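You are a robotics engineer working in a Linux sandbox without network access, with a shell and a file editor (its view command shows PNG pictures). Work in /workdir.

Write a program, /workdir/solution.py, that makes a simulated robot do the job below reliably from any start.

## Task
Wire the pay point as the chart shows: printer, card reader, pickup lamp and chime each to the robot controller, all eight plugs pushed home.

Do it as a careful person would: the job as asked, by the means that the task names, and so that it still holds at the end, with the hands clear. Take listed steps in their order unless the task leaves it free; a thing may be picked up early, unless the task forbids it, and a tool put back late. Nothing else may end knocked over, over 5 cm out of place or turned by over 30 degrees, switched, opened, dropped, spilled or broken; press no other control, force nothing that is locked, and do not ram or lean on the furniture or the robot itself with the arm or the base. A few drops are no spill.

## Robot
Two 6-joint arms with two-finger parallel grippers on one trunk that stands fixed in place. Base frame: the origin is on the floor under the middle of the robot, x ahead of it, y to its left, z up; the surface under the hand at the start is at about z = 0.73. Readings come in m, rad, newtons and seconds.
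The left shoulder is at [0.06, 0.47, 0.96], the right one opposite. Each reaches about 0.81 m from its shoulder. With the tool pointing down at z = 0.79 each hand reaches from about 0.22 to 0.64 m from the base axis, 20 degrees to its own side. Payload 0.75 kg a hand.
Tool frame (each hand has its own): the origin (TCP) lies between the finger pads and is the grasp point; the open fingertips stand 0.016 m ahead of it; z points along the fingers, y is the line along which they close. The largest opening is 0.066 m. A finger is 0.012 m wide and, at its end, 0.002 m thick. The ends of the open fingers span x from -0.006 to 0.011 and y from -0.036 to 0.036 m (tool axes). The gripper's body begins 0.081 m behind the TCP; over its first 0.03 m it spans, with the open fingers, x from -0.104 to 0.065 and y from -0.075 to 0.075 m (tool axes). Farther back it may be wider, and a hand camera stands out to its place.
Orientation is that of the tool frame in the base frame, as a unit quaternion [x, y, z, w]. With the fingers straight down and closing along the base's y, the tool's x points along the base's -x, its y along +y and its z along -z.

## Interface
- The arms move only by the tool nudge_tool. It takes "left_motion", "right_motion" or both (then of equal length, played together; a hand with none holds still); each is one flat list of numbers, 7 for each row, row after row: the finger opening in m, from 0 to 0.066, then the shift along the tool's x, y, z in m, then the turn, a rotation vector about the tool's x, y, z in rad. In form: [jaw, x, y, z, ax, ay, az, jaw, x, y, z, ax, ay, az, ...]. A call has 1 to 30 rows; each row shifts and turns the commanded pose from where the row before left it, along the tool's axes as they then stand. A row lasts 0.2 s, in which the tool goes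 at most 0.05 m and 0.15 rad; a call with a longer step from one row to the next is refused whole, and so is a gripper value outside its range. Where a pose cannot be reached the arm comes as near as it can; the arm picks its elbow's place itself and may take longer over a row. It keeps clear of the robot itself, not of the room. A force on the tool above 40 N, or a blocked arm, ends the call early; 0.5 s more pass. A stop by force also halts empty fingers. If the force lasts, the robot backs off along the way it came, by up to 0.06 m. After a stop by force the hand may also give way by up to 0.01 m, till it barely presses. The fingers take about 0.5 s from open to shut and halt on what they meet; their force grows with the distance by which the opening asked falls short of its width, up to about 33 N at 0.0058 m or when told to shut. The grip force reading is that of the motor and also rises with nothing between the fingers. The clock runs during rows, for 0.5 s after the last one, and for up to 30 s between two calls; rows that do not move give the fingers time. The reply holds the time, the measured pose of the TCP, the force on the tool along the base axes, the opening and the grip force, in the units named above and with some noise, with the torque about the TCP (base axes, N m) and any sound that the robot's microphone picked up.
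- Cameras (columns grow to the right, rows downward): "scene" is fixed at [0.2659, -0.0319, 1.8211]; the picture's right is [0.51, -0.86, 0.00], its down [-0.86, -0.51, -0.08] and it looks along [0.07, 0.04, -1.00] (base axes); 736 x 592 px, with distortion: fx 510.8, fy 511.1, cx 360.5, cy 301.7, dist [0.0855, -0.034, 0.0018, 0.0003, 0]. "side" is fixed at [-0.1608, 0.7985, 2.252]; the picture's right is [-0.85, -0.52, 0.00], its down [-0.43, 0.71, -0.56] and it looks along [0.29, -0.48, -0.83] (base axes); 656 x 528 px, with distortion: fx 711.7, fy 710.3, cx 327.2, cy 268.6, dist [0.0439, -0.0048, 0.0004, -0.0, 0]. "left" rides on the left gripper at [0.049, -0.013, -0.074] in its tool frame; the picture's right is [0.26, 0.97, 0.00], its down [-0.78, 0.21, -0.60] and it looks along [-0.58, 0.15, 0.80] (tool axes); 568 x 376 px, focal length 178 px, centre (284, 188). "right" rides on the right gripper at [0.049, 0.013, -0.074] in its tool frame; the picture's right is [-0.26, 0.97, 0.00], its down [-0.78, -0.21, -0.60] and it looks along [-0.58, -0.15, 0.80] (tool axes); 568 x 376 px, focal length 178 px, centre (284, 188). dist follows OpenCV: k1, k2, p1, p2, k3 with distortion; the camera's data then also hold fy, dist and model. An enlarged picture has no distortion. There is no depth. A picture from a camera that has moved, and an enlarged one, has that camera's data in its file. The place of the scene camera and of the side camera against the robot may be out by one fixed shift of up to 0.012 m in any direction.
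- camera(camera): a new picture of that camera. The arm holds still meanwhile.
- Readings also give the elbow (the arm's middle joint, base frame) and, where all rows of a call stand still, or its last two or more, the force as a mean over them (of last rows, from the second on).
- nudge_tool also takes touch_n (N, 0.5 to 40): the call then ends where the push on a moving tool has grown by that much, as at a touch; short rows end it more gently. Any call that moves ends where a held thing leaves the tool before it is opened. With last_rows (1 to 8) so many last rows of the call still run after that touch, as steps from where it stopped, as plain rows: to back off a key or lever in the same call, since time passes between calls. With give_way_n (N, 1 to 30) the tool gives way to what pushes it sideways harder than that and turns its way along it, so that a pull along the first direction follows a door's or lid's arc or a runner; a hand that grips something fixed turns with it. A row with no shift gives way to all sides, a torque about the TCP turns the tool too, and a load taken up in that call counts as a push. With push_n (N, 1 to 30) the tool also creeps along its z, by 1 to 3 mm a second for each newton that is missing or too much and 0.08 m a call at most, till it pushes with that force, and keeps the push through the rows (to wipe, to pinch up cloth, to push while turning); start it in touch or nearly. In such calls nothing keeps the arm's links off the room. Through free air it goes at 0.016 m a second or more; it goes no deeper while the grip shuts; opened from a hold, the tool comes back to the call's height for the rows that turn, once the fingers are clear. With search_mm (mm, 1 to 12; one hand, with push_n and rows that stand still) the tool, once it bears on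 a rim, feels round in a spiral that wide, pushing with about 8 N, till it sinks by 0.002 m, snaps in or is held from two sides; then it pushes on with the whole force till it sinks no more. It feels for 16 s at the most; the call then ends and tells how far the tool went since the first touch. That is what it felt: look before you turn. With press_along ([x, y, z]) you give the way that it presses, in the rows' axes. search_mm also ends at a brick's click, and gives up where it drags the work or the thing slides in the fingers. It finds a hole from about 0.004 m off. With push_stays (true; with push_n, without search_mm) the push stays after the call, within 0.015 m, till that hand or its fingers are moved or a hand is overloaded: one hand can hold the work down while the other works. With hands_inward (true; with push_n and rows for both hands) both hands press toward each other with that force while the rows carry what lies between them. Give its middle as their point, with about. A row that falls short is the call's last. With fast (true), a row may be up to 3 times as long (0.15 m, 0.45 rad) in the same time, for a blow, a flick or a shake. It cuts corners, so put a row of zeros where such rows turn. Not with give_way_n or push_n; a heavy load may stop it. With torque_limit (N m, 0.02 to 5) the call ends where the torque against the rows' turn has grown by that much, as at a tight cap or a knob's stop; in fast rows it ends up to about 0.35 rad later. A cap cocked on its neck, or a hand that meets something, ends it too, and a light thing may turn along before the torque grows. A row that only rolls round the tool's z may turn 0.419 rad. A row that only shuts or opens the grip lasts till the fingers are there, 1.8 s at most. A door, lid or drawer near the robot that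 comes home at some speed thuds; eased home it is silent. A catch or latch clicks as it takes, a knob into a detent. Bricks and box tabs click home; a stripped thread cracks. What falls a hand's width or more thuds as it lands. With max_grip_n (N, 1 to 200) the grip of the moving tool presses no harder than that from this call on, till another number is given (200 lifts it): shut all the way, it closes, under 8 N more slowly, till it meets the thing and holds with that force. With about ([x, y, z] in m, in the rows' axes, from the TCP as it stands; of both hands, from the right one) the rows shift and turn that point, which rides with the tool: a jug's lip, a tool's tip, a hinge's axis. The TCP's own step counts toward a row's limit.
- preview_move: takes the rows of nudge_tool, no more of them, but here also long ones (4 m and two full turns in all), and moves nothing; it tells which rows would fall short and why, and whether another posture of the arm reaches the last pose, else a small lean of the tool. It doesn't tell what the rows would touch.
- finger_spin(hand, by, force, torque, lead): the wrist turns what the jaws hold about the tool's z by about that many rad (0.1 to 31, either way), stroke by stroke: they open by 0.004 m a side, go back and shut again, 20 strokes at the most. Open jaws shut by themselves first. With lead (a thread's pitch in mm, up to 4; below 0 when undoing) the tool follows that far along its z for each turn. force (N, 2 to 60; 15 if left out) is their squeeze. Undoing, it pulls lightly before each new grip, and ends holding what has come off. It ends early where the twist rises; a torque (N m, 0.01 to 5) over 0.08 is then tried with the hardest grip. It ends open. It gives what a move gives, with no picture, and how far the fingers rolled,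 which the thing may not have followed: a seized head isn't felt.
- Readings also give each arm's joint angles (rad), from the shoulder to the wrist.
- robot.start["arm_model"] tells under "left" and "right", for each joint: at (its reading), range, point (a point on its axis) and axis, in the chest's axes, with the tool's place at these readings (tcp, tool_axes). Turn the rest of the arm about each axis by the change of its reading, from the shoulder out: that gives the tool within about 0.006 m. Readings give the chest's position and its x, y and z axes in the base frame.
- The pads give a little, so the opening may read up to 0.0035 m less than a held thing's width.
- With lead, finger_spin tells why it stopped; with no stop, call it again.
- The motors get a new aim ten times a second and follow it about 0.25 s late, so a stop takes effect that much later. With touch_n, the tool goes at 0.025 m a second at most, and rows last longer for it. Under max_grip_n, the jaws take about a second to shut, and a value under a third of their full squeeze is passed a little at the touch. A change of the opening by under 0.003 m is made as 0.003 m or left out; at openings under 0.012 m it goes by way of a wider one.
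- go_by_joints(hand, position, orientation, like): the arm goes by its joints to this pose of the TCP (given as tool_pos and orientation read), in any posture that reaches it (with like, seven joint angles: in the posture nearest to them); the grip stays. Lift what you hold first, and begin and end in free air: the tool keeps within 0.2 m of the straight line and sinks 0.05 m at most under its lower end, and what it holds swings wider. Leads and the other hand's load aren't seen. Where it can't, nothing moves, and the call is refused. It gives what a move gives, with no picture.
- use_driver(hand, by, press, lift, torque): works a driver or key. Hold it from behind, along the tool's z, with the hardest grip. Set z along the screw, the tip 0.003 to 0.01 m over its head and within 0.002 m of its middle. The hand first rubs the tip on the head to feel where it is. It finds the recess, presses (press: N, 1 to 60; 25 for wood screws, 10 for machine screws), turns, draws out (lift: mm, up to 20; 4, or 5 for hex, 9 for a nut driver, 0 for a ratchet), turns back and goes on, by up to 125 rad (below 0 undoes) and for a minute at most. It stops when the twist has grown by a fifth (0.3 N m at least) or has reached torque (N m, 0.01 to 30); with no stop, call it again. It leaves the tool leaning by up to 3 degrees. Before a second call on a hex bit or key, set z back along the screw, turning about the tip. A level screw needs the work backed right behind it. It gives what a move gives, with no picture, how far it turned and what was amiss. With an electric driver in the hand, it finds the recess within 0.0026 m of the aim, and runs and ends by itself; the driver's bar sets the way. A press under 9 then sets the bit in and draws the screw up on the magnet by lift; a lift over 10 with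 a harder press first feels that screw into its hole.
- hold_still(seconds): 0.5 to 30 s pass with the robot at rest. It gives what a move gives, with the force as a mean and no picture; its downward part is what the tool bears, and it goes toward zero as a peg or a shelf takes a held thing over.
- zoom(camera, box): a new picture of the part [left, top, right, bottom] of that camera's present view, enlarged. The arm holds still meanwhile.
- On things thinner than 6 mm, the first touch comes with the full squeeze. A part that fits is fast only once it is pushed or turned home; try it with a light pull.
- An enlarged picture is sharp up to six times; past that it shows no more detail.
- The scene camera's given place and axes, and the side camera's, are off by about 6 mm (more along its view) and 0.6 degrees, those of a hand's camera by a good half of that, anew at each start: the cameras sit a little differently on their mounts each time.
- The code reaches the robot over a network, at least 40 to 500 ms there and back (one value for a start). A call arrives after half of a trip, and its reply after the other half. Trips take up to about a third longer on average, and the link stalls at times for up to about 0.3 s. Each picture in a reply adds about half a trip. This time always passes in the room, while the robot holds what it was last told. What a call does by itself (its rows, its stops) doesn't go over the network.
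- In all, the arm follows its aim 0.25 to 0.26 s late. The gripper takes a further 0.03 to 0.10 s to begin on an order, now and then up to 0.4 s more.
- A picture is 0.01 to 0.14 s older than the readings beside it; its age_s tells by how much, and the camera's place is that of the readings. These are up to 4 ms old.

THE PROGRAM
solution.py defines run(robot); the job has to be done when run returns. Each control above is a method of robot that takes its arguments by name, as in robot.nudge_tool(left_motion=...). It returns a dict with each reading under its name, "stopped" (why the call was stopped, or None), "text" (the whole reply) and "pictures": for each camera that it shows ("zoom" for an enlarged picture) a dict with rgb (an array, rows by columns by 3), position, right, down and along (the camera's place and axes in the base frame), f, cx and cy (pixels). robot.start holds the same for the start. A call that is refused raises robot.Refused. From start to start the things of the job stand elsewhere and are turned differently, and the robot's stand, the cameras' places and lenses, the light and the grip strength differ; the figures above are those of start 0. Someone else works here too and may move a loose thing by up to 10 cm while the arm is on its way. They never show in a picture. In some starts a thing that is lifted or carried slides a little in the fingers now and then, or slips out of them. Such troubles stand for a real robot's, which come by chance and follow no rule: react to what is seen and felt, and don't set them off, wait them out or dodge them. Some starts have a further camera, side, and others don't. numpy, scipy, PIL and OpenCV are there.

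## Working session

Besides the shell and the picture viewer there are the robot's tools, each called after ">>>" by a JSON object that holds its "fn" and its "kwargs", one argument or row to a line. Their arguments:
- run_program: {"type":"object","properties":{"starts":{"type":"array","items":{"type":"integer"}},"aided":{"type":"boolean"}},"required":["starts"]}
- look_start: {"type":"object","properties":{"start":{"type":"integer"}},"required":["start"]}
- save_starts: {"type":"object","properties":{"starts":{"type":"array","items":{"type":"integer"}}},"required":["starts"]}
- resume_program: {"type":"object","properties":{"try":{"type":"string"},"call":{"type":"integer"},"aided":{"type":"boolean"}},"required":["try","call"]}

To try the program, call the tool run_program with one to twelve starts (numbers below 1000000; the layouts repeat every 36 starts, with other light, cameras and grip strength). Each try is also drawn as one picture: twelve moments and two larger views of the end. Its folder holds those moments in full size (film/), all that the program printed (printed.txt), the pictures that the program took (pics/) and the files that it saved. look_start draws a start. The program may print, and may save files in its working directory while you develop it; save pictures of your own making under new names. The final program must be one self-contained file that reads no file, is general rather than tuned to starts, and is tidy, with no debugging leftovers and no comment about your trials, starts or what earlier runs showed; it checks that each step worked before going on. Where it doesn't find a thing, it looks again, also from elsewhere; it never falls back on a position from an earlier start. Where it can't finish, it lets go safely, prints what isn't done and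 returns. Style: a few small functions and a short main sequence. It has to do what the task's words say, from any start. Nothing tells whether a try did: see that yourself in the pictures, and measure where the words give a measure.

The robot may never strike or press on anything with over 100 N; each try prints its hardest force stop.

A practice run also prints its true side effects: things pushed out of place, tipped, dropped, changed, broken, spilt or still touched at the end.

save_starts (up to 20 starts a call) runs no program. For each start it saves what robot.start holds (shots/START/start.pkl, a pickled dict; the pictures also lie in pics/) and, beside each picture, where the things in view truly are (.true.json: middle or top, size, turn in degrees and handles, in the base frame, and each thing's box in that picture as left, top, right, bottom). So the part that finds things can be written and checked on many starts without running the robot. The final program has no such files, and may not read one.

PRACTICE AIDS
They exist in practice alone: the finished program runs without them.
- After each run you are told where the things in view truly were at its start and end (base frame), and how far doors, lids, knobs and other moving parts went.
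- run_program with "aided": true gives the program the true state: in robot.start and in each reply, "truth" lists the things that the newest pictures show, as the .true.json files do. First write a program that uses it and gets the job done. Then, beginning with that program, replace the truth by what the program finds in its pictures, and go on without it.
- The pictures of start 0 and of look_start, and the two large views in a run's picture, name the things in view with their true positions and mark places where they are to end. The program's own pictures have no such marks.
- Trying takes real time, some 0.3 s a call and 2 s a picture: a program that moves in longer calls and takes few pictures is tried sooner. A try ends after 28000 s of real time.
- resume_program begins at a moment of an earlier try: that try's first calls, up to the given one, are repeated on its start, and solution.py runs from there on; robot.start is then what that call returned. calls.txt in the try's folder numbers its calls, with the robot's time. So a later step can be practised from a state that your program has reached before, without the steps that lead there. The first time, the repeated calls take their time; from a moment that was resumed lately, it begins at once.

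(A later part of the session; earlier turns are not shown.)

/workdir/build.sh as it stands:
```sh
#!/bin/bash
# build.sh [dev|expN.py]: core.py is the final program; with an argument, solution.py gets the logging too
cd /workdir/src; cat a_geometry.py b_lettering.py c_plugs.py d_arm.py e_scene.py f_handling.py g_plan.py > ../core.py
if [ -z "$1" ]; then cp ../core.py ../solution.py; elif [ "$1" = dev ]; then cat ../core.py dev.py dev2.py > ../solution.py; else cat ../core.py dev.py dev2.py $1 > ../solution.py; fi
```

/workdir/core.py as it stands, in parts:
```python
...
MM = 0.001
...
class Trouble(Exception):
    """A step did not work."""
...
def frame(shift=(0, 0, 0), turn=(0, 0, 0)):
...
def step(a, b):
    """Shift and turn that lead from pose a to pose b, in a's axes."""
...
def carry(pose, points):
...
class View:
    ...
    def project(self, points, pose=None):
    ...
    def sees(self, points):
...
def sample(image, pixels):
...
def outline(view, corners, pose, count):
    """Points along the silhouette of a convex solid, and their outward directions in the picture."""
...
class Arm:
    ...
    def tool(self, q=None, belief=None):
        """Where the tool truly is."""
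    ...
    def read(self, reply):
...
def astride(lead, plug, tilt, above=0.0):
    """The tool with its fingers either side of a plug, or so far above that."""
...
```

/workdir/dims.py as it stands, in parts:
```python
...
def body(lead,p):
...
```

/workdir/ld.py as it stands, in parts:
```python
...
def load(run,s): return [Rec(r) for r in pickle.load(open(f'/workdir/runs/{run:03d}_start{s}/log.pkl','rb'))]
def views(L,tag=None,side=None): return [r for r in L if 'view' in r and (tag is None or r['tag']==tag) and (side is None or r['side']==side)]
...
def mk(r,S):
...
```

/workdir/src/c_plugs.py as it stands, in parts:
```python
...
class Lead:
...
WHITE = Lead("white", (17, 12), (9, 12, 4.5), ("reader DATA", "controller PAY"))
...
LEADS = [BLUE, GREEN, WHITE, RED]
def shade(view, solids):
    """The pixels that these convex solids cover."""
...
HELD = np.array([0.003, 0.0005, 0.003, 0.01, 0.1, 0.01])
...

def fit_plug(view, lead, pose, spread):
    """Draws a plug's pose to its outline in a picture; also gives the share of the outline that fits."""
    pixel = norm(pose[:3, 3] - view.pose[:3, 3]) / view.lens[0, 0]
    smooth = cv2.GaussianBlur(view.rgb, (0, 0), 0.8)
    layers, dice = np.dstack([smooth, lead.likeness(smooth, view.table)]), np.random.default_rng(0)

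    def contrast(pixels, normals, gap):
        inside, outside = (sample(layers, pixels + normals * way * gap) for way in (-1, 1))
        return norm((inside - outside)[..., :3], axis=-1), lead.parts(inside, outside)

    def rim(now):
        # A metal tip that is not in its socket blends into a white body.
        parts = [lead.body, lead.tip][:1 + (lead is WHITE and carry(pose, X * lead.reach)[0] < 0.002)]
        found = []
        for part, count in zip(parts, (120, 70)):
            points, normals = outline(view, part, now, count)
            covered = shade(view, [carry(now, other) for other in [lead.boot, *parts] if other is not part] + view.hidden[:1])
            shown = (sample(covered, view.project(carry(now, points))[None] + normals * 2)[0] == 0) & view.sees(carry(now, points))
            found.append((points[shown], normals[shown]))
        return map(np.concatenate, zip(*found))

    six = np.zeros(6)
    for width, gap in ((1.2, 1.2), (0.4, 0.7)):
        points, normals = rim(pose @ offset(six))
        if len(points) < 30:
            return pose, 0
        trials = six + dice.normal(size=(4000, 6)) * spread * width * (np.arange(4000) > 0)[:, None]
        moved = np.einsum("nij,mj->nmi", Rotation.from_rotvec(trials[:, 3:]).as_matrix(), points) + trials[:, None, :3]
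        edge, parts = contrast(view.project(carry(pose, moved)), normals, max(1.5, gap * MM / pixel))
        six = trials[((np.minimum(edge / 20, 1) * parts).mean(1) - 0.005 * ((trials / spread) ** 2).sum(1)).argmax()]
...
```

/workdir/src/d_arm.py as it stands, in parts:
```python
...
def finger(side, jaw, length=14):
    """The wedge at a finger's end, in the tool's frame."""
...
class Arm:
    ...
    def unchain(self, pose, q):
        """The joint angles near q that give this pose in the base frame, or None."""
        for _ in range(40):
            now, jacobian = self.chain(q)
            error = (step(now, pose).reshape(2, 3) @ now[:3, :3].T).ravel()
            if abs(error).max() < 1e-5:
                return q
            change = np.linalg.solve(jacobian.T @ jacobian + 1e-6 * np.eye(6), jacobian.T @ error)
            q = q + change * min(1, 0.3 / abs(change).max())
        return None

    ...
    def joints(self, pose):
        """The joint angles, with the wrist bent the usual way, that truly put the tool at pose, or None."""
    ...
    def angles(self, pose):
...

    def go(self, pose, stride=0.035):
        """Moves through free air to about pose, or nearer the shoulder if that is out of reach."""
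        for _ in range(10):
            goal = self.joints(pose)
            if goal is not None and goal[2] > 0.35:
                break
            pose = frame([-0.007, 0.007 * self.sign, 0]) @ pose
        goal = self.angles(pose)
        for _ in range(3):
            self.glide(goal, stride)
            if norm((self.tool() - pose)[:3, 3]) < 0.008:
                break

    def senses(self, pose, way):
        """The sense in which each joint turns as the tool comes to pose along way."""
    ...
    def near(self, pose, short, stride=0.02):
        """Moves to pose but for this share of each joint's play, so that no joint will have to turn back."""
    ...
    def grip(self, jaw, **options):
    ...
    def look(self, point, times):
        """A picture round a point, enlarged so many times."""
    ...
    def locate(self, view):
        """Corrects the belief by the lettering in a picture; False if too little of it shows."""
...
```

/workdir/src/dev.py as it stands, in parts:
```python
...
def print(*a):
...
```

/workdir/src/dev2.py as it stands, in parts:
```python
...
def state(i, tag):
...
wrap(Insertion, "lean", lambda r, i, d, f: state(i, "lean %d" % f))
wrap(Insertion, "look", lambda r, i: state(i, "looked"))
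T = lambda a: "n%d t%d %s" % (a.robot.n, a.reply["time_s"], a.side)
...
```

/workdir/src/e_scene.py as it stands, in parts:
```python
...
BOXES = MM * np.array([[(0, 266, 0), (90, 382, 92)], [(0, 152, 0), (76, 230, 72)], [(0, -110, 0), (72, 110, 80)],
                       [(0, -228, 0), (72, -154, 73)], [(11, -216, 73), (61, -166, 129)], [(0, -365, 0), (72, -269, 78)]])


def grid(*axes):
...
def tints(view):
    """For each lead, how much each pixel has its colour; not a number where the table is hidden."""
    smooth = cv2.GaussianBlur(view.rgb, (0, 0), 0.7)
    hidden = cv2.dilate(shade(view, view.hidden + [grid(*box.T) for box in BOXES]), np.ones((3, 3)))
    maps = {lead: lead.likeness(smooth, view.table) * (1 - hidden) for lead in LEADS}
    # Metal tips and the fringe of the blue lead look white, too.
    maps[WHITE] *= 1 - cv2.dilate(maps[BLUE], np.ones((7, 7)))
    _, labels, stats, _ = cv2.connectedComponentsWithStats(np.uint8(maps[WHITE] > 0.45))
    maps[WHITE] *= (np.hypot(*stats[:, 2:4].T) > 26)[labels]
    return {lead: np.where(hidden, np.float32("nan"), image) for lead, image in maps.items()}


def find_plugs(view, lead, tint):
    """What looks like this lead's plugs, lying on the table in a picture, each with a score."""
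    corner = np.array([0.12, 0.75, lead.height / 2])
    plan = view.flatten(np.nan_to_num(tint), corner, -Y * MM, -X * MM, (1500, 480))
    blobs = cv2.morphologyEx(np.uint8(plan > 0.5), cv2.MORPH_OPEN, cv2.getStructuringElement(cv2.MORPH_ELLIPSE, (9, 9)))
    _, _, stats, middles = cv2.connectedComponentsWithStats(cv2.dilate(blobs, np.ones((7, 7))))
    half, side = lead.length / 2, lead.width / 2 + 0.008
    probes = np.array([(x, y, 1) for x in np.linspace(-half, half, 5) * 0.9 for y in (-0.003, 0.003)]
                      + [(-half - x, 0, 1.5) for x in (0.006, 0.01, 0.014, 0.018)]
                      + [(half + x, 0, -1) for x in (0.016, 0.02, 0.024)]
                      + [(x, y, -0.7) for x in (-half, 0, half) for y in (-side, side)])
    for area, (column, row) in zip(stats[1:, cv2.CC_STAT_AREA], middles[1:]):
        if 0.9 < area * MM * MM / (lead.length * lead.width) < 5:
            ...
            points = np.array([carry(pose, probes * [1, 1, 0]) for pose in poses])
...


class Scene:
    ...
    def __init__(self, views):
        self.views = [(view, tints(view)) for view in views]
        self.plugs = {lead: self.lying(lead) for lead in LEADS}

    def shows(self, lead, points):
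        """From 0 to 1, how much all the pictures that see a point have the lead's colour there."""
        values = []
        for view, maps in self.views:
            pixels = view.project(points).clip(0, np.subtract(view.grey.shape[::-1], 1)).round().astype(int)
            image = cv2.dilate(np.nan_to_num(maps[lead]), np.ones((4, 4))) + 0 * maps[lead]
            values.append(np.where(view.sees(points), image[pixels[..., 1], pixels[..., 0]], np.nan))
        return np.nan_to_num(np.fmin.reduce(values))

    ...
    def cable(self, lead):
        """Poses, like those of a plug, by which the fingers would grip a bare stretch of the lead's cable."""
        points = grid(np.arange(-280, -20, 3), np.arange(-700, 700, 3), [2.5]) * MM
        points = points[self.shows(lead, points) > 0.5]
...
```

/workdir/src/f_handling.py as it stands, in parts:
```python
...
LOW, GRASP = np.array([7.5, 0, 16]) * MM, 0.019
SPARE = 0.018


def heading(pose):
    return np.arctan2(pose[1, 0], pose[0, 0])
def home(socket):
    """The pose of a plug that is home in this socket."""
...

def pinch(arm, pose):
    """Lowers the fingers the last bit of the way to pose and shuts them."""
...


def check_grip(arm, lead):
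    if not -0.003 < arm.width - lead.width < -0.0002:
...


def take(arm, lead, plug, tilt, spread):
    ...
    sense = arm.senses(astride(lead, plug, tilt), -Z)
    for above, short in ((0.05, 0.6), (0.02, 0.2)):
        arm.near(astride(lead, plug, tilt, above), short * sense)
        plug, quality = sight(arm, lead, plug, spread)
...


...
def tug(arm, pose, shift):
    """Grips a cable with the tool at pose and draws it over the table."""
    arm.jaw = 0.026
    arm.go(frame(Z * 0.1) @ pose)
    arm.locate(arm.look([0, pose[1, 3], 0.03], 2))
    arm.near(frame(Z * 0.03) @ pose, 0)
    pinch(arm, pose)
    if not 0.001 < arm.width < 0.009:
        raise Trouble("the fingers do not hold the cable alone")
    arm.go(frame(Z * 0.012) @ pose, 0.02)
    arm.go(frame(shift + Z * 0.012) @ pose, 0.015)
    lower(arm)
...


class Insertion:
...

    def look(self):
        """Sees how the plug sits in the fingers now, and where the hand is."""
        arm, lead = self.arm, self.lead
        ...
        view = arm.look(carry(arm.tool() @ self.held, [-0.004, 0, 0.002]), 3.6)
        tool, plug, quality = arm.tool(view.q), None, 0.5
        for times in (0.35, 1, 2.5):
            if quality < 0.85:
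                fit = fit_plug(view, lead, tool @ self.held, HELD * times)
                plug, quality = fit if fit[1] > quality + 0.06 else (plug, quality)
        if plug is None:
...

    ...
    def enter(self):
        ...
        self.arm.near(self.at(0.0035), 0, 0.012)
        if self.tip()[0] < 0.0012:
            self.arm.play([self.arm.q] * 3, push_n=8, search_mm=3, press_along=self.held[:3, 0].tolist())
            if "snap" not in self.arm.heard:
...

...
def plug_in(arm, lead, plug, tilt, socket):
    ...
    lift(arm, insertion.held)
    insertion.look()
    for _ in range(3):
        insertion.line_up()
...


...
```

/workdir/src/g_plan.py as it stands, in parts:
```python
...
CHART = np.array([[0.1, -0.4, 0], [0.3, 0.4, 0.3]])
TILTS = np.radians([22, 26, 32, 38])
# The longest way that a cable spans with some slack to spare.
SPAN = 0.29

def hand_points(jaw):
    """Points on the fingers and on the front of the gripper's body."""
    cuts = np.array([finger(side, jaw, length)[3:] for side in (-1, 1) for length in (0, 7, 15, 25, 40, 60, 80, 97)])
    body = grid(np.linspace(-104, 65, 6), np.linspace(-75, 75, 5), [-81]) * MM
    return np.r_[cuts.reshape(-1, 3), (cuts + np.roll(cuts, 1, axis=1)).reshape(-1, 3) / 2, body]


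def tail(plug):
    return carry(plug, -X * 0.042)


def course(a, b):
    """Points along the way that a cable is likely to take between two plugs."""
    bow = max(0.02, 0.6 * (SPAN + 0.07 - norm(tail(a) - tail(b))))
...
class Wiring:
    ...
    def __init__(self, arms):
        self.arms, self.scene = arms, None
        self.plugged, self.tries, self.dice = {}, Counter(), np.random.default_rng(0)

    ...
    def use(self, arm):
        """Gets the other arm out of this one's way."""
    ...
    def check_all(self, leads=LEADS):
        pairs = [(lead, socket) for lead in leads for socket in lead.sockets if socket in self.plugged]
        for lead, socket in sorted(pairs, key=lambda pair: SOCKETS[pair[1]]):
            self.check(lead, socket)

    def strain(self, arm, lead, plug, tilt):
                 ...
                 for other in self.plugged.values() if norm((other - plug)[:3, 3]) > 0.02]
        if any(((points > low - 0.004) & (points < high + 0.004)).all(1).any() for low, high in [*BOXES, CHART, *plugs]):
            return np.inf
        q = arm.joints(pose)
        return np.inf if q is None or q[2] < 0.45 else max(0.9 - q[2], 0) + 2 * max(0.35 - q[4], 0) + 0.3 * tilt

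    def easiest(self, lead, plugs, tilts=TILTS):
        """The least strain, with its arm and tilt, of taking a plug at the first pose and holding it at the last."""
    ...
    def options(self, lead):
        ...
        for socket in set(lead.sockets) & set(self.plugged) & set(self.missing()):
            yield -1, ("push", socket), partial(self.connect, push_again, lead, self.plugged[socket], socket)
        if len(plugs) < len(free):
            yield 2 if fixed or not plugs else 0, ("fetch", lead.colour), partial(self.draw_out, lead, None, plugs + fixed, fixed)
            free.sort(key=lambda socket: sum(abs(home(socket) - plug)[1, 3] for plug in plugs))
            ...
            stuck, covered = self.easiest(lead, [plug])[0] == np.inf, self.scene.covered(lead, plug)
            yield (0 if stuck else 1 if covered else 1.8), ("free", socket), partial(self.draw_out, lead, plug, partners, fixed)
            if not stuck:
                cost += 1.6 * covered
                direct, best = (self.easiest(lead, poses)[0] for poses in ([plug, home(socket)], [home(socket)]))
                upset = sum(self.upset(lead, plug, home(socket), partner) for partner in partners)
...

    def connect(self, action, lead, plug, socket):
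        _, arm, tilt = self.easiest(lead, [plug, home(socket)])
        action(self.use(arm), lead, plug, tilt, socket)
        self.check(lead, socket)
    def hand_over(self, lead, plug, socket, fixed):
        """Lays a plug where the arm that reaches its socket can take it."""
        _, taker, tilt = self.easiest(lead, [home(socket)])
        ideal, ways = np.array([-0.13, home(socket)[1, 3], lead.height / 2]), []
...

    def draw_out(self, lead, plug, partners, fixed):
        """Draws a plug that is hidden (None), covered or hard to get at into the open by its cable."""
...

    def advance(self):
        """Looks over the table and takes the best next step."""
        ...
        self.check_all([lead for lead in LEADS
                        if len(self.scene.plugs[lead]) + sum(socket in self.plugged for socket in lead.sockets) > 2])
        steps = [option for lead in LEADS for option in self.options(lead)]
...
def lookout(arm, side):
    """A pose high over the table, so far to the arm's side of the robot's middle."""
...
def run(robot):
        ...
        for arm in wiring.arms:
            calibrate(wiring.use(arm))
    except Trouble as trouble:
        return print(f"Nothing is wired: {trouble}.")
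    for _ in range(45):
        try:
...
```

```bash
cd /workdir && python - <<'EOF'
p='src/c_plugs.py';s=open(p).read()
s=s.replace('''def fit_plug(view, lead, pose, spread):
    """Draws a plug's pose to its outline in a picture; also gives the share of the outline that fits."""''','''def fit_plug(view, lead, pose, spread, with_tip=False):
    """Draws a plug's pose to its outline in a picture; also gives the share of the outline that fits."""''')
s=s.replace('''        # A metal tip that is not in its socket blends into a white body.
        parts = [lead.body, lead.tip][:1 + (lead is WHITE and carry(pose, X * lead.reach)[0] < 0.002)]
        found = []
''','''        parts, found = [lead.body, lead.tip][:1 + with_tip], []
''')
open(p,'w').write(s)
EOF
./build.sh dev
cat > t14.py <<'EOF'
# sequential in-hand tracking on the recorded pictures
from ld import *
import core as S, sys, re
from core import *
col=sys.argv[1];lead=[l for l in LEADS if l.colour==col][0]
def track(v,tool,held,seq,tip):
    plug,quality,used=None,0.5,0
    for t in seq:
        if quality<0.85:
            f=fit_plug(v,lead,tool@held,HELD*t,tip)
            if f[1]>quality+0.06: plug,quality,used=*f,t
    return (held if plug is None else inv(tool)@plug),quality,used
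for s in (0,3,5,16):
    L=load(13,s);txt=open(f'runs/013_start{s}/log.txt').read()
    P=[(int(m[1]),int(m[2])) for m in re.finditer(r'===== plug_in n(\d+) .*? %s .*? tilt (\d+)'%col,txt)]
    ends=[int(m[1]) for m in re.finditer(r'SURVEY n(\d+)',txt)]+[9999]
    for n,tilt in P:
        e=min(x for x in ends if x>n)
        R=[r for r in views(L) if n<r['view']<e and any(f[0]==col and abs(f[2][0]/f[2][1]-6)<.01 for f in r.get('fits',[]))][:4]
        pl=frame([0,0,lead.height/2]);h0=inv(astride(lead,pl,np.radians(tilt+.5),0.001))@pl
        H=[h0]*3;print('start',s,'n',n,'tilt',tilt)
        for k,r in enumerate(R):
            v=mk(r,S);v.hidden=v.hidden[:2];out=[]
            for i,(seq,tip) in enumerate([((.35,1,2.5),False),((.1,.35,1,2.5)[k==0:],False),((.1,.35,1,2.5)[k==0:],True)]):
                tip=tip and carry(r['tool']@H[i],X*lead.reach)[0]<0.002
                H[i],q,u=track(v,r['tool'],H[i],seq,bool(tip))
                out.append('%.2f x%.1f %s %4d'%(q,u,(carry(H[i],X*lead.reach)*1000).round(1)[[0,2]],step(h0,H[i])[4]*1000))
            print('   ',r['view'],*out,sep=' | ')
EOF
python t14.py white
```

```text
start 0 n 267 tilt 22
    | 282 | 0.93 x0.3 [-21.1  21. ]  -24 | 0.93 x0.3 [-21.1  21. ]  -24 | 0.91 x0.3 [-20.9  21.4]   -8
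    | 287 | 0.92 x0.3 [-21.3  20.9]  -40 | 0.90 x0.1 [-21.1  20.8]  -31 | 0.83 x0.1 [-20.8  21.2]  -14
    | 291 | 0.90 x0.3 [-20.9  20.5]  -33 | 0.91 x0.1 [-21.   20.6]  -33 | 0.73 x2.5 [-21.8  16.3] -143
    | 296 | 0.93 x0.3 [-21.5  17.1] -150 | 0.85 x1.0 [-21.8  14.7] -222 | 0.85 x1.0 [-21.7  14.4] -219
start 0 n 410 tilt 38
    | 426 | 0.77 x0.3 [-17.9  29.3]  -11 | 0.77 x0.3 [-17.9  29.3]  -11 | 0.77 x0.3 [-17.9  29.3]  -11
    | 429 | 0.91 x0.3 [-17.6  28.9]  -14 | 0.91 x0.1 [-17.8  29.2]  -17 | 0.91 x0.1 [-17.8  29.2]  -17
    | 433 | 0.96 x0.3 [-17.5  28.9]  -11 | 0.97 x0.1 [-17.7  29.1]  -15 | 0.97 x0.1 [-17.7  29.1]  -15
    | 438 | 0.95 x0.3 [-17.7  28.5]  -25 | 0.95 x0.1 [-18.   28.8]  -30 | 0.95 x0.1 [-18.   28.8]  -30
start 3 n 422 tilt 22
    | 436 | 0.84 x0.3 [-19.5  20.2]  -23 | 0.84 x0.3 [-19.5  20.2]  -23 | 0.81 x0.3 [-19.2  20.7]   -4
    | 440 | 0.90 x0.3 [-19.9  20.2]  -45 | 0.85 x0.1 [-19.7  20.1]  -37 | 0.85 x0.1 [-19.3  20.6]  -12
    | 444 | 0.80 x0.3 [-19.4  20. ]  -28 | 0.80 x0.1 [-19.5  20. ]  -35 | 0.71 x1.0 [-20.5  16.9] -136
start 3 n 465 tilt 38
    | 481 | 0.79 x0.3 [-17.5  29. ]  -11 | 0.79 x0.3 [-17.5  29. ]  -11 | 0.79 x0.3 [-17.5  29. ]  -11
    | 484 | 0.89 x0.3 [-17.   28.3]  -13 | 0.89 x0.1 [-17.2  28.6]  -17 | 0.88 x0.1 [-17.4  28.6]  -24
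    | 488 | 0.99 x0.3 [-16.8  28.2]   -9 | 0.99 x0.1 [-17.2  28.6]  -16 | 0.99 x0.1 [-17.2  28.6]  -17
start 5 n 164 tilt 38
    | 179 | 0.78 x0.3 [-18.4  29.8]  -10 | 0.78 x0.3 [-18.4  29.8]  -10 | 0.78 x0.3 [-18.4  29.8]  -10
    | 182 | 0.93 x0.3 [-17.9  28.9]  -16 | 0.91 x0.1 [-18.3  29.4]  -23 | 0.91 x0.1 [-18.3  29.4]  -23
    | 186 | 0.96 x0.3 [-17.8  28.9]  -10 | 0.96 x0.1 [-18.2  29.3]  -17 | 0.96 x0.1 [-18.2  29.3]  -17
    | 191 | 0.94 x0.3 [-18.9  26.2] -101 | 0.92 x0.3 [-19.   26.3] -102 | 0.92 x0.3 [-19.   26.3] -102
start 5 n 440 tilt 32
    | 456 | 0.90 x0.3 [-19.5  26.7]   -8 | 0.90 x0.3 [-19.5  26.7]   -8 | 0.91 x0.3 [-19.5  26.7]   -9
    | 460 | 0.94 x0.3 [-18.8  25.6]  -13 | 0.94 x0.1 [-19.3  26.1]  -20 | 0.90 x0.1 [-19.2  26.2]  -17
    | 464 | 1.00 x0.3 [-18.6  25.6]   -5 | 1.00 x0.1 [-19.1  26. ]  -16 | 1.00 x0.1 [-19.  26.]  -13
    | 469 | 0.99 x0.3 [-19.2  23.6]  -76 | 0.99 x0.1 [-19.5  24.1]  -78 | 0.93 x0.1 [-19.2  24.5]  -60
start 5 n 535 tilt 22
    | 550 | 0.96 x1.0 [-20.7  21.7]  -16 | 0.96 x1.0 [-20.7  21.7]  -16 | 0.97 x0.3 [-20.3  22. ]    9
    | 554 | 0.84 x0.3 [-21.4  19.6]  -77 | 0.84 x0.3 [-21.4  19.6]  -77 | 0.91 x0.1 [-20.3  21.8]    4
    | 558 | 0.86 x0.3 [-20.4  21. ]  -15 | 0.85 x0.1 [-20.7  20.8]  -33 | 0.79 x0.1 [-19.6  22.9]   44
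    | 563 | 0.99 x0.3 [-18.4  24. ]  112 | 0.99 x0.3 [-18.4  24. ]  111 | 0.98 x0.1 [-18.2  24.6]  126
start 5 n 600 tilt 22
    | 614 | 0.78 x0.3 [-21.2  20.9]  -42 | 0.78 x0.3 [-21.2  20.9]  -42 | 0.93 x0.3 [-20.2  22.6]   25
    | 618 | 0.81 x0.3 [-21.3  20.7]  -48 | 0.77 x0.1 [-21.3  20.7]  -48 | 0.90 x0.1 [-20.3  22.6]   22
    | 622 | 0.90 x0.3 [-20.2  21.6]    5 | 0.89 x0.1 [-20.6  21.6]  -12 | 0.81 x0.1 [-19.6  23.3]   55
    | 627 | 0.99 x0.3 [-18.   24.8]  140 | 0.99 x0.3 [-18.1  24.9]  138 | 0.99 x0.1 [-18.   25.2]  145
start 5 n 658 tilt 22
    | 673 | 0.91 x0.3 [-20.7  21.7]   11 | 0.91 x0.3 [-20.7  21.7]   11 | 0.92 x0.3 [-20.3  22. ]   31
    | 677 | 0.95 x0.3 [-20.7  21.7]   12 | 0.94 x0.1 [-20.6  21.7]   13 | 0.92 x0.3 [-20.2  21.9]   36
    | 681 | 0.94 x0.3 [-20.3  21.3]   17 | 0.94 x0.1 [-20.5  21.5]   12 | 0.86 x0.1 [-19.6  22.6]   65
    | 686 | 0.95 x0.3 [-20.   19.2]  -45 | 0.94 x0.1 [-20.2  19.6]  -39 | 0.96 x0.3 [-20.   19.2]  -42
start 16 n 386 tilt 22
    | 401 | 0.84 x0.3 [-20.7  21.3]   -8 | 0.84 x0.3 [-20.7  21.3]   -8 | 0.85 x2.5 [-20.2  21.5]   17
    | 405 | 0.92 x0.3 [-20.9  21.2]  -22 | 0.92 x0.1 [-20.8  21.1]  -16 | 0.77 x0.1 [-19.6  22.7]   58
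    | 409 | 0.89 x0.3 [-20.6  20.8]  -11 | 0.89 x0.1 [-20.7  21. ]  -16 | 0.79 x0.1 [-19.5  22.6]   60
    | 414 | 0.99 x0.3 [-20.7  17.8] -112 | 0.95 x0.1 [-20.6  18.5]  -87 | 0.98 x0.3 [-20.4  17.8]  -99
start 16 n 438 tilt 38
    | 453 | 0.76 x0.3 [-18.2  29.6]   -9 | 0.76 x0.3 [-18.2  29.6]   -9 | 0.76 x0.3 [-18.2  29.6]   -9
    | 456 | 0.95 x0.3 [-17.8  29. ]   -8 | 0.98 x0.1 [-18.1  29.3]  -13 | 0.98 x0.1 [-18.1  29.3]  -13
    | 460 | 1.00 x0.3 [-17.7  28.8]   -6 | 1.00 x0.1 [-18.   29.1]  -12 | 1.00 x0.1 [-18.   29.1]  -12
    | 465 | 0.83 x0.3 [-19.1  27. ]  -95 | 0.80 x0.1 [-19.   27.2]  -86 | 0.84 x0.1 [-19.1  27.2]  -89
```

```bash
cd /workdir && python - <<'EOF'
def sub(p,*pairs):
    s=open(p).read()
    for a,b in pairs:
        assert s.count(a)==1,(p,a,s.count(a))
        s=s.replace(a,b)
    open(p,'w').write(s)
open('ed.py','w').write('''def sub(p,*pairs):
    p='/workdir/src/'+p;s=open(p).read()
    for a,b in pairs:
        assert s.count(a)==1,(p,a,s.count(a))
        s=s.replace(a,b)
    open(p,'w').write(s)
def between(p,a,b,new):
    p='/workdir/src/'+p;s=open(p).read();i=s.index(a);j=s.index(b,i) if b else len(s)
    open(p,'w').write(s[:i]+new+s[j:])
''')
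from ed import *
sub('c_plugs.py',("def fit_plug(view, lead, pose, spread, with_tip=False):","def fit_plug(view, lead, pose, spread):"))
between('c_plugs.py',"    def rim(now):","    six = np.zeros(6)",'''    def rim(now):
        points, normals = outline(view, lead.body, now, 120)
        covered = shade(view, [carry(now, lead.boot), *view.hidden[:1]])
        shown = (sample(covered, view.project(carry(now, points))[None] + normals * 2)[0] == 0) & view.sees(carry(now, points))
        return points[shown], normals[shown]

''')
between('d_arm.py',"    def go(self","        goal = self.angles(pose)",'''    def go(self, pose, stride=0.035):
        """Moves through free air to about pose, or nearer the middle of its range if that suits the arm ill."""
        ease = np.array([-0.12, self.middle + 0.22 * self.sign, pose[2, 3]]) - pose[:3, 3]
        for _ in range(10):
            goal = self.joints(pose)
            if goal is not None and goal[2] > 0.35 and goal[4] > 0.18:
                break
            pose = frame(0.01 * ease / norm(ease)) @ pose
''')
sub('e_scene.py',("(0, -365, 0), (72, -269, 78)]])\n","(0, -365, 0), (72, -269, 78)]])\nCHART = MM * np.array([(90, -400, 0), (300, 400, 300)])\n"),
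 ("for box in BOXES]), np.ones","for box in [*BOXES, CHART]]), np.ones"),
 ("[0.12, 0.75, lead","[0.12, 0.62, lead"),("(1500, 480)","(1240, 460)"),
 ("np.arange(-700, 700, 3)","np.arange(-620, 620, 3)"),
 ('''        self.views = [(view, tints(view)) for view in views]
''','''        self.views = [(view, tints(view)) for view in views]
        self.bold = {lead: [cv2.dilate(np.nan_to_num(maps[lead]), np.ones((4, 4))) + 0 * maps[lead] for _, maps in self.views]
                     for lead in LEADS}
'''),
 ("        for view, maps in self.views:\n            pixels","        for (view, _), image in zip(self.views, self.bold[lead]):\n            pixels"),
 ("            image = cv2.dilate(np.nan_to_num(maps[lead]), np.ones((4, 4))) + 0 * maps[lead]\n",""))
between('f_handling.py',"def pinch(","def check_grip",'''def sink(arm, pose, short):
    """Lowers the open fingers toward pose, unless the hand meets something."""
    arm.near(pose, short)
    if arm.wrench[2] > 9 and (arm.tool() - pose)[2, 3] > 0.005:
        raise Trouble(f"something is under the {arm.side} hand")


def pinch(arm, pose):
    """Lowers the fingers the last bit of the way to pose and shuts them."""
    sink(arm, frame(Z * 0.009) @ pose, 0)
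    for _ in range(3):
        sink(arm, pose, 0)
        if (arm.tool() - pose)[2, 3] < (0.0035 if arm.wrench[2] > 5 else 0.001):
            break
    if (arm.tool() - pose)[2, 3] > 0.004:
        raise Trouble(f"something is under the {arm.side} fingers")
    arm.grip(0)


''')
sub('f_handling.py',("        arm.near(astride(lead, plug, tilt, above), short * sense)","        sink(arm, astride(lead, plug, tilt, above), short * sense)"),
 ("    for above, short in ((0.05, 0.6), (0.02, 0.2)):","    for above, short in DESCENT:"),
 ("SPARE = 0.018\n","SPARE = 0.018\n# Heights on the way down to a grip, and the share of the joints' play that is left at each.\nDESCENT = (0.05, 0.6), (0.02, 0.2)\n"),
 ('''    arm.go(frame(Z * 0.1) @ pose)
    arm.locate(arm.look([0, pose[1, 3], 0.03], 2))
    arm.near(frame(Z * 0.03) @ pose, 0)
''','''    arm.go(frame([-0.02, 0, 0.1]) @ pose)
    arm.locate(arm.look([0, pose[1, 3], 0.03], 2))
    sense = arm.senses(pose, -Z)
    for above, short in DESCENT:
        sink(arm, frame(Z * above) @ pose, short * sense)
'''),
 ('''    arm.go(frame(Z * 0.012) @ pose, 0.02)
    arm.go(frame(shift + Z * 0.012) @ pose, 0.015)''','''    arm.go(frame(Z * 0.028) @ pose, 0.02)
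    arm.go(frame(shift + Z * 0.028) @ pose, 0.015)'''),
 ("Grips a cable with the tool at pose and draws it over the table.","Grips a cable with the tool at pose and draws it along, with the fingers above other cables."),
 ('''    def look(self):
        """Sees how the plug sits in the fingers now, and where the hand is."""''','''    def look(self, first=False):
        """Sees how the plug sits in the fingers now, and where the hand is."""'''),
 ('''        for times in (0.35, 1, 2.5):
            if quality < 0.85:
                fit = fit_plug(view, lead, tool @ self.held, HELD * times)
                plug, quality = fit if fit[1] > quality + 0.06 else (plug, quality)''','''        for times in (0.07, 0.35, 1, 2.5)[first:]:
            if quality < 0.85:
                fit = fit_plug(view, lead, tool @ self.held, HELD * times)
                plug, quality = fit if fit[1] > quality + 0.1 else (plug, quality)'''),
 ("tool, plug, quality = arm.tool(view.q), None, 0.5","tool, plug, quality = arm.tool(view.q), None, 0.45"),
 ("    insertion.look()\n","    insertion.look(first=True)\n"),
 ("        if self.tip()[0] < 0.0012:\n","        if self.tip()[0] < 0.0012 and norm(self.tip()[1:]) < 0.003:\n"))
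between('g_plan.py',"CHART =","TILTS","")
between('g_plan.py',"def hand_points","def tail",'''def hand_points(jaw):
    """Points round the fingers and on the front of the gripper's body."""
    cuts = [finger(side, jaw, length)[3:] for side in (-1, 1) for length in (0, 7, 15, 25, 40, 60, 80, 97)]
    fingers = [grid(*np.linspace(cut.min(0), cut.max(0), 3).T[:2], cut[:1, 2]) for cut in cuts]
    return np.concatenate([*fingers, grid(np.linspace(-104, 65, 6), np.linspace(-75, 75, 5), [-81]) * MM])


def tilts_for(lead):
    """The tilts for plugging in; the white plug's outline is clear only with its tip hidden behind it."""
    return TILTS[2:] if lead is WHITE else TILTS


''')
sub('g_plan.py',("self.plugged, self.tries, self.dice = {}, Counter(), np.random.default_rng(0)","self.plugged, self.tugged, self.tries, self.dice = {}, [], Counter(), np.random.default_rng(0)"),
 ("for socket in lead.sockets if socket in self.plugged]\n        for lead, socket in sorted","for socket in lead.sockets if self.tries[\"plug\", socket]]\n        for lead, socket in sorted"),
 ("(points > low - 0.004) & (points < high + 0.004)","(points > low - 0.005) & (points < high + 0.005)"),
 ("        return np.inf if q is None or q[2] < 0.45 else max","        if q is None or q[2] < 0.45 or q[4] < 0.2 or abs(q[3]) > 1.3:\n            return np.inf\n        return max"),
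 ('yield -1, ("push"','yield -3, ("push"'),
 ('yield 2 if fixed or not plugs else 0, ("fetch"','yield 2 if fixed else -1, ("fetch"'),
 ("yield (0 if stuck else 1 if covered else 1.8)","yield (-2 if stuck else 1 if covered else 1.8)"),
 ("(self.easiest(lead, poses)[0] for poses in","(self.easiest(lead, poses, tilts_for(lead))[0] for poses in"),
 ("self.easiest(lead, [plug, home(socket)])\n        action","self.easiest(lead, [plug, home(socket)], tilts_for(lead))\n        action"),
 ("_, taker, tilt = self.easiest(lead, [home(socket)])","_, taker, tilt = self.easiest(lead, [home(socket)], tilts_for(lead))"),
 ("for socket in lead.sockets) > 2])","for socket in lead.sockets) != 2])"),
 ("            wiring.use(arm)\n    print","            arm.go(lookout(arm, 0.4))\n    print"),
 ("range(45)","range(40)"))
between('g_plan.py',"    def draw_out","    def advance",'''    def holds(self, lead, plug, partners):
        """Where the lead's cable can be gripped: bare stretches first, near the plug or else far from its partner."""
        def rank(spot):
            ends = [-norm(spot[:3, 3] - tail(partner)) for partner in partners] if plug is None else [norm(spot[:3, 3] - tail(plug))]
            tried = sum(norm((spot - other)[:3, 3]) < 0.025 for other in self.tugged)
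            return sum(ends) + 2 * max(spot[0, 3] + 0.06, 0) + 0.1 * tried

        spots = sorted(self.scene.cable(lead), key=rank)[:180:3]
        return sorted(spots, key=partial(self.scene.covered, lead))

    def draw_out(self, lead, plug, partners, fixed):
        """Draws a plug that is hidden (None), covered or hard to get at into the open by its cable."""
        for spot in self.holds(lead, plug, partners):
            if self.easiest(lead, [spot], UPRIGHT)[0] == np.inf:
                continue
            end = frame([spot[0, 3] + 0.09, *spot[1:3, 3]]) if plug is None else plug
            ways = []
            for shift in grid([0, -0.04, -0.08, -0.12], [-0.06, 0, 0.06], [0]):
                way, after = [frame(shift * share) @ spot for share in (0.25, 0.5, 0.75, 1)], frame(shift) @ end
                strain, arm, tilt = self.easiest(lead, [spot, way[1], way[3]], UPRIGHT)
                taut = any(norm(tail(after) - tail(partner)) > max(SPAN, norm(tail(end) - tail(partner))) for partner in fixed)
                if shift.any() and strain < np.inf and not taut and way[3][0, 3] > -0.28:
                    cost = (0.4 * sum(self.scene.covered(lead, pose) for pose in way) + 1.5 * self.scene.covered(lead, after, -35, 10)
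                            + min(self.easiest(lead, [after])[0], 2) + 5 * abs(after[0, 3] + 0.11) + 0.3 * self.dice.random())
                    ways.append((cost, arm, tilt, shift))
            if ways:
                _, arm, tilt, shift = min(ways, key=lambda way: way[0])
                self.tugged.append(spot)
                return tug(self.use(arm), astride(lead, spot, tilt), shift)
        raise Trouble(f"there is no stretch of the {lead.colour} cable to take it by")

''')
sub('g_plan.py',("TILTS = np.radians([22, 26, 32, 38])\n","# How far the fingers may lean forward, on a plug and on a cable.\nTILTS, UPRIGHT = np.radians([22, 26, 32, 38]), np.radians([6, 20])\n"))
sub('dev2.py',('lambda r, i: state(i, "looked")','lambda r, i, **k: state(i, "looked")'))
EOF
./build.sh dev && python t12.py 3,7,16,20,21,22,27,32
```

```text
3 row y -0.051 1.1s free DATA -2.00; free POWER -2.00; fetch red -1.00; plug SOUND 0.00; plug IN 0.00; plug NET 0.04; move NET 0.10; move PAY 0.99;
    ('free', 'reader DATA')      tug left (-171 424 180) [ 0.   -0.06  0.  ]
    ('free', 'lamp POWER')      tug right (-72 -392 160) [-0.12  0.06  0.  ]
    ('fetch', 'red')      tug right (-93 -244 -130) [-0.04  0.    0.  ]
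    ('move', 'controller NET')      relay right (-36 15 10) (-130 78 0) 22
    ('move', 'controller PAY')      relay left (-91 268 8) (-130 26 0) 22
7 row y -0.050 1.0s free DATA -2.00; free PAY -2.00; free LAMP -2.00; free POWER -2.00; plug IN 0.15; plug SOUND 0.30; move NET 0.40; plug NET 0.43;
    ('free', 'reader DATA')      tug left (-153 399 140) [0.   0.06 0.  ]
    ('free', 'controller PAY')      tug left (-249 264 150) [-0.04 -0.06  0.  ]
    ('free', 'controller LAMP')      tug right (-76 -254 -170) [-0.04  0.06  0.  ]
    ('free', 'lamp POWER')      tug right (-72 -436 -160) [-0.12 -0.06  0.  ]
    ('move', 'controller NET')      relay right (-40 -47 0) (-165 108 0) 26
16 row y -0.051 1.2s free PAY -2.00; free LAMP -2.00; move NET 0.10; plug IN 0.30; plug POWER 0.40; plug DATA 0.80; free NET 1.00; free SOUND 1.00; plug SOUND 1.60; plug NET 1.63;
    ('free', 'controller PAY')      tug left (-72 214 -160) [-0.12  0.06  0.  ]
    ('free', 'controller LAMP')      tug right (-45 -74 140) [-0.12  0.    0.  ]
    ('move', 'controller NET')      relay right (-75 39 18) (-130 78 0) 22
    ('free', 'printer NET')      tug left (-180 181 -170) [ 0.   -0.06  0.  ]
    ('free', 'controller SOUND')      tug right (-141 -50 180) [-0.08  0.    0.  ]
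20 row y -0.048 1.3s free POWER -2.00; move SOUND 0.10; plug NET 0.30; plug NET 0.32; plug IN 0.46; plug LAMP 0.46; move DATA 0.90; move PAY 0.97;
    ('free', 'lamp POWER')      tug right (-171 -337 -170) [0.   0.06 0.  ]
    ('move', 'controller SOUND')      relay left (-62 67 -9) (-200 -18 0) 22
    ('move', 'reader DATA')      relay left (-128 420 14) (-130 161 0) 22
    ('move', 'controller PAY')      relay left (-87 260 14) (-165 -3 0) 22
21 row y -0.048 1.3s free DATA -2.00; free LAMP -2.00; plug SOUND 0.30; move PAY 0.35; plug POWER 0.40; plug IN 0.63; plug NET 0.78; free NET 1.00; move NET 1.70;
    ('free', 'reader DATA')      tug left (-72 438 150) [-0.04 -0.06  0.  ]
    ('free', 'controller LAMP')      tug right (-96 -80 180) [-0.04 -0.06  0.  ]
    ('move', 'controller PAY')      relay left (-44 243 -24) (-130 26 0) 22
    ('free', 'controller NET')      tug right (-168 -68 170) [-0.08 -0.06  0.  ]
    ('move', 'controller NET')      relay right (-127 -73 -9) (-130 78 0) 22
22 row y 0.046 1.7s plug NET 0.00; plug PAY 0.10; plug POWER 0.10; move DATA 0.20; move LAMP 0.20; plug IN 0.23; plug NET 0.30; free SOUND 1.00; move SOUND 2.10;
    ('move', 'reader DATA')      relay left (-35 306 -4) (-95 161 0) 22
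        3.7s
    ('move', 'controller LAMP')      relay right (-76 -138 -10) (-130 -26 0) 22
    ('free', 'controller SOUND')      tug left (-219 91 -170) [ 0.   -0.06  0.  ]
    ('move', 'controller SOUND')      relay left (-166 107 17) (-130 -78 0) 22
27 row y -0.003 1.7s plug DATA 0.10; plug IN 0.30; plug PAY 0.40; plug POWER 0.40; move NET 0.50; plug SOUND 0.60; plug NET 0.80; free LAMP 1.00; plug LAMP 2.05;
    ('move', 'controller NET')      relay right (-19 -93 8) (-130 48 0) 32
    ('free', 'controller LAMP')      tug right (-141 -143 150) [-0.04  0.    0.  ]
32 row y -0.049 1.2s free DATA -2.00; free LAMP -2.00; plug NET 0.19; plug SOUND 0.30; plug IN 0.32; move NET 0.50; move PAY 0.64; plug POWER 0.80;
    ('free', 'reader DATA')      tug left (-117 411 150) [ 0.   -0.06  0.  ]
    ('free', 'controller LAMP')      tug right (-76 -253 170) [-0.08  0.    0.  ]
    ('move', 'controller NET')      relay right (-92 -94 -17) (-130 78 0) 22
    ('move', 'controller PAY')      relay left (-133 236 -23) (-130 26 0) 22
```

```bash
cd /workdir && python - <<'EOF'
from ed import *
sub('g_plan.py',("TILTS, UPRIGHT = np.radians([22, 26, 32, 38]), np.radians([6, 20])","TILTS, UPRIGHT = np.radians([10, 22, 26, 32, 38]), np.radians([6, 20])"),
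("return TILTS[2:] if lead is WHITE else TILTS","return TILTS[3:] if lead is WHITE else TILTS[1:]"))
EOF
./build.sh dev && python t12.py 3,7,16,20,21,22,27,32 | cut -c1-170
```

```text
3 row y -0.051 1.1s free POWER -2.00; fetch red -1.00; plug SOUND 0.00; plug IN 0.00; plug NET 0.04; move NET 0.10; move DATA 0.90; move PAY 0.99;
    ('free', 'lamp POWER')      tug right (-72 -392 160) [-0.12 -0.06  0.  ]
    ('fetch', 'red')      tug right (-93 -244 -130) [-0.08 -0.06  0.  ]
    ('move', 'controller NET')      relay right (-36 15 10) (-130 78 0) 22
        3.2s
    ('move', 'reader DATA')      relay left (-115 430 8) (-130 191 0) 10
        3.7s
    ('move', 'controller PAY')      relay left (-91 268 8) (-130 26 0) 22
        3.3s
7 row y -0.050 1.1s free LAMP -2.00; free POWER -2.00; plug IN 0.15; plug SOUND 0.30; move NET 0.40; plug NET 0.43; move DATA 0.60; move PAY 0.94;
    ('free', 'controller LAMP')      tug right (-76 -254 -170) [-0.08  0.06  0.  ]
    ('free', 'lamp POWER')      tug right (-72 -436 -160) [-0.12 -0.06  0.  ]
    ('move', 'controller NET')      relay right (-40 -47 0) (-130 18 0) 10
    ('move', 'reader DATA')      relay left (-109 367 -34) (-130 191 0) 10
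        3.5s
    ('move', 'controller PAY')      relay left (-204 234 -34) (-165 26 0) 10
        3.1s
16 row y -0.051 1.1s free PAY -2.00; free LAMP -2.00; move NET 0.10; plug IN 0.30; plug POWER 0.40; plug DATA 0.80; free NET 1.00; free SOUND 1.00; plug SOUND 1.60; plug 
    ('free', 'controller PAY')      tug left (-72 214 -160) [-0.12  0.06  0.  ]
    ('free', 'controller LAMP')      tug right (-45 -74 140) [-0.12  0.    0.  ]
    ('move', 'controller NET')      relay right (-75 39 18) (-130 78 0) 22
    ('free', 'printer NET')      tug left (-180 181 -170) [ 0.   -0.06  0.  ]
    ('free', 'controller SOUND')      tug right (-141 -50 180) [-0.08  0.    0.  ]
20 row y -0.048 2.4s move SOUND 0.10; move POWER 0.20; plug NET 0.30; plug NET 0.32; plug IN 0.46; plug LAMP 0.46; move DATA 0.90; move PAY 0.97;
    ('move', 'controller SOUND')      relay left (-62 67 -9) (-200 -18 0) 22
    ('move', 'lamp POWER')      relay right (-116 -333 3) (-130 -191 0) 10
        5.4s
    ('move', 'reader DATA')      relay left (-128 420 14) (-130 161 0) 10
        3.3s
    ('move', 'controller PAY')      relay left (-87 260 14) (-165 -3 0) 22
21 row y -0.048 1.0s free DATA -2.00; free LAMP -2.00; plug SOUND 0.30; move PAY 0.35; plug POWER 0.40; plug IN 0.63; plug NET 0.78; free NET 1.00; move NET 1.70;
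    ('free', 'reader DATA')      tug left (-72 438 150) [-0.12 -0.06  0.  ]
    ('free', 'controller LAMP')      tug right (-96 -80 180) [-0.04 -0.06  0.  ]
    ('move', 'controller PAY')      relay left (-44 243 -24) (-130 56 0) 10
        3.1s
    ('free', 'controller NET')      tug right (-168 -68 170) [-0.08 -0.06  0.  ]
    ('move', 'controller NET')      relay right (-127 -73 -9) (-130 78 0) 22
        3.5s
22 row y 0.046 2.2s plug NET 0.00; plug PAY 0.10; plug POWER 0.10; move DATA 0.20; move LAMP 0.20; plug IN 0.23; plug NET 0.30; free SOUND 1.00; move SOUND 2.10;
    ('move', 'reader DATA')      relay left (-35 306 -4) (-95 161 0) 10
        4.2s
    ('move', 'controller LAMP')      relay right (-76 -138 -10) (-130 -26 0) 22
    ('free', 'controller SOUND')      tug left (-219 91 -170) [ 0.   -0.06  0.  ]
    ('move', 'controller SOUND')      relay left (-166 107 17) (-130 -78 0) 22
27 row y -0.003 1.6s plug DATA 0.10; plug IN 0.30; plug PAY 0.40; plug POWER 0.40; move NET 0.50; plug SOUND 0.60; plug NET 0.80; free LAMP 1.00; plug LAMP 2.05;
    ('move', 'controller NET')      relay right (-19 -93 8) (-130 48 0) 32
    ('free', 'controller LAMP')      tug right (-141 -143 150) [-0.04  0.    0.  ]
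32 row y -0.049 1.5s free LAMP -2.00; plug NET 0.19; plug SOUND 0.30; plug IN 0.32; move NET 0.50; move DATA 0.60; move PAY 0.64; plug POWER 0.80;
    ('free', 'controller LAMP')      tug right (-76 -253 170) [-0.12  0.    0.  ]
    ('move', 'controller NET')      relay right (-92 -94 -17) (-130 78 0) 22
        3.1s
    ('move', 'reader DATA')      relay left (-67 387 -23) (-130 191 0) 10
        3.8s
    ('move', 'controller PAY')      relay left (-133 236 -23) (-130 56 0) 10
        3.1s
```

```bash
cd /workdir && python - <<'EOF'
from ed import *
sub('g_plan.py',("+ 5 * abs(after[0, 3] + 0.11) + 0.3 * self.dice.random())","+ 5 * abs(after[0, 3] + 0.11)\n                            + 4 * abs(shift[1]) + 0.2 * self.dice.random())"))
EOF
./build.sh dev && python t12.py 3 | cut -c1-170
```

```text
3 row y -0.051 1.3s free POWER -2.00; fetch red -1.00; plug SOUND 0.00; plug IN 0.00; plug NET 0.04; move NET 0.10; move DATA 0.90; move PAY 0.99;
    ('free', 'lamp POWER')      tug right (-72 -392 160) [-0.12  0.    0.  ]
    ('fetch', 'red')      tug right (-93 -244 -130) [-0.08 -0.06  0.  ]
    ('move', 'controller NET')      relay right (-36 15 10) (-130 78 0) 22
        3.4s
    ('move', 'reader DATA')      relay left (-115 430 8) (-130 191 0) 10
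        4.1s
    ('move', 'controller PAY')      relay left (-91 268 8) (-130 26 0) 22
        3.3s
```

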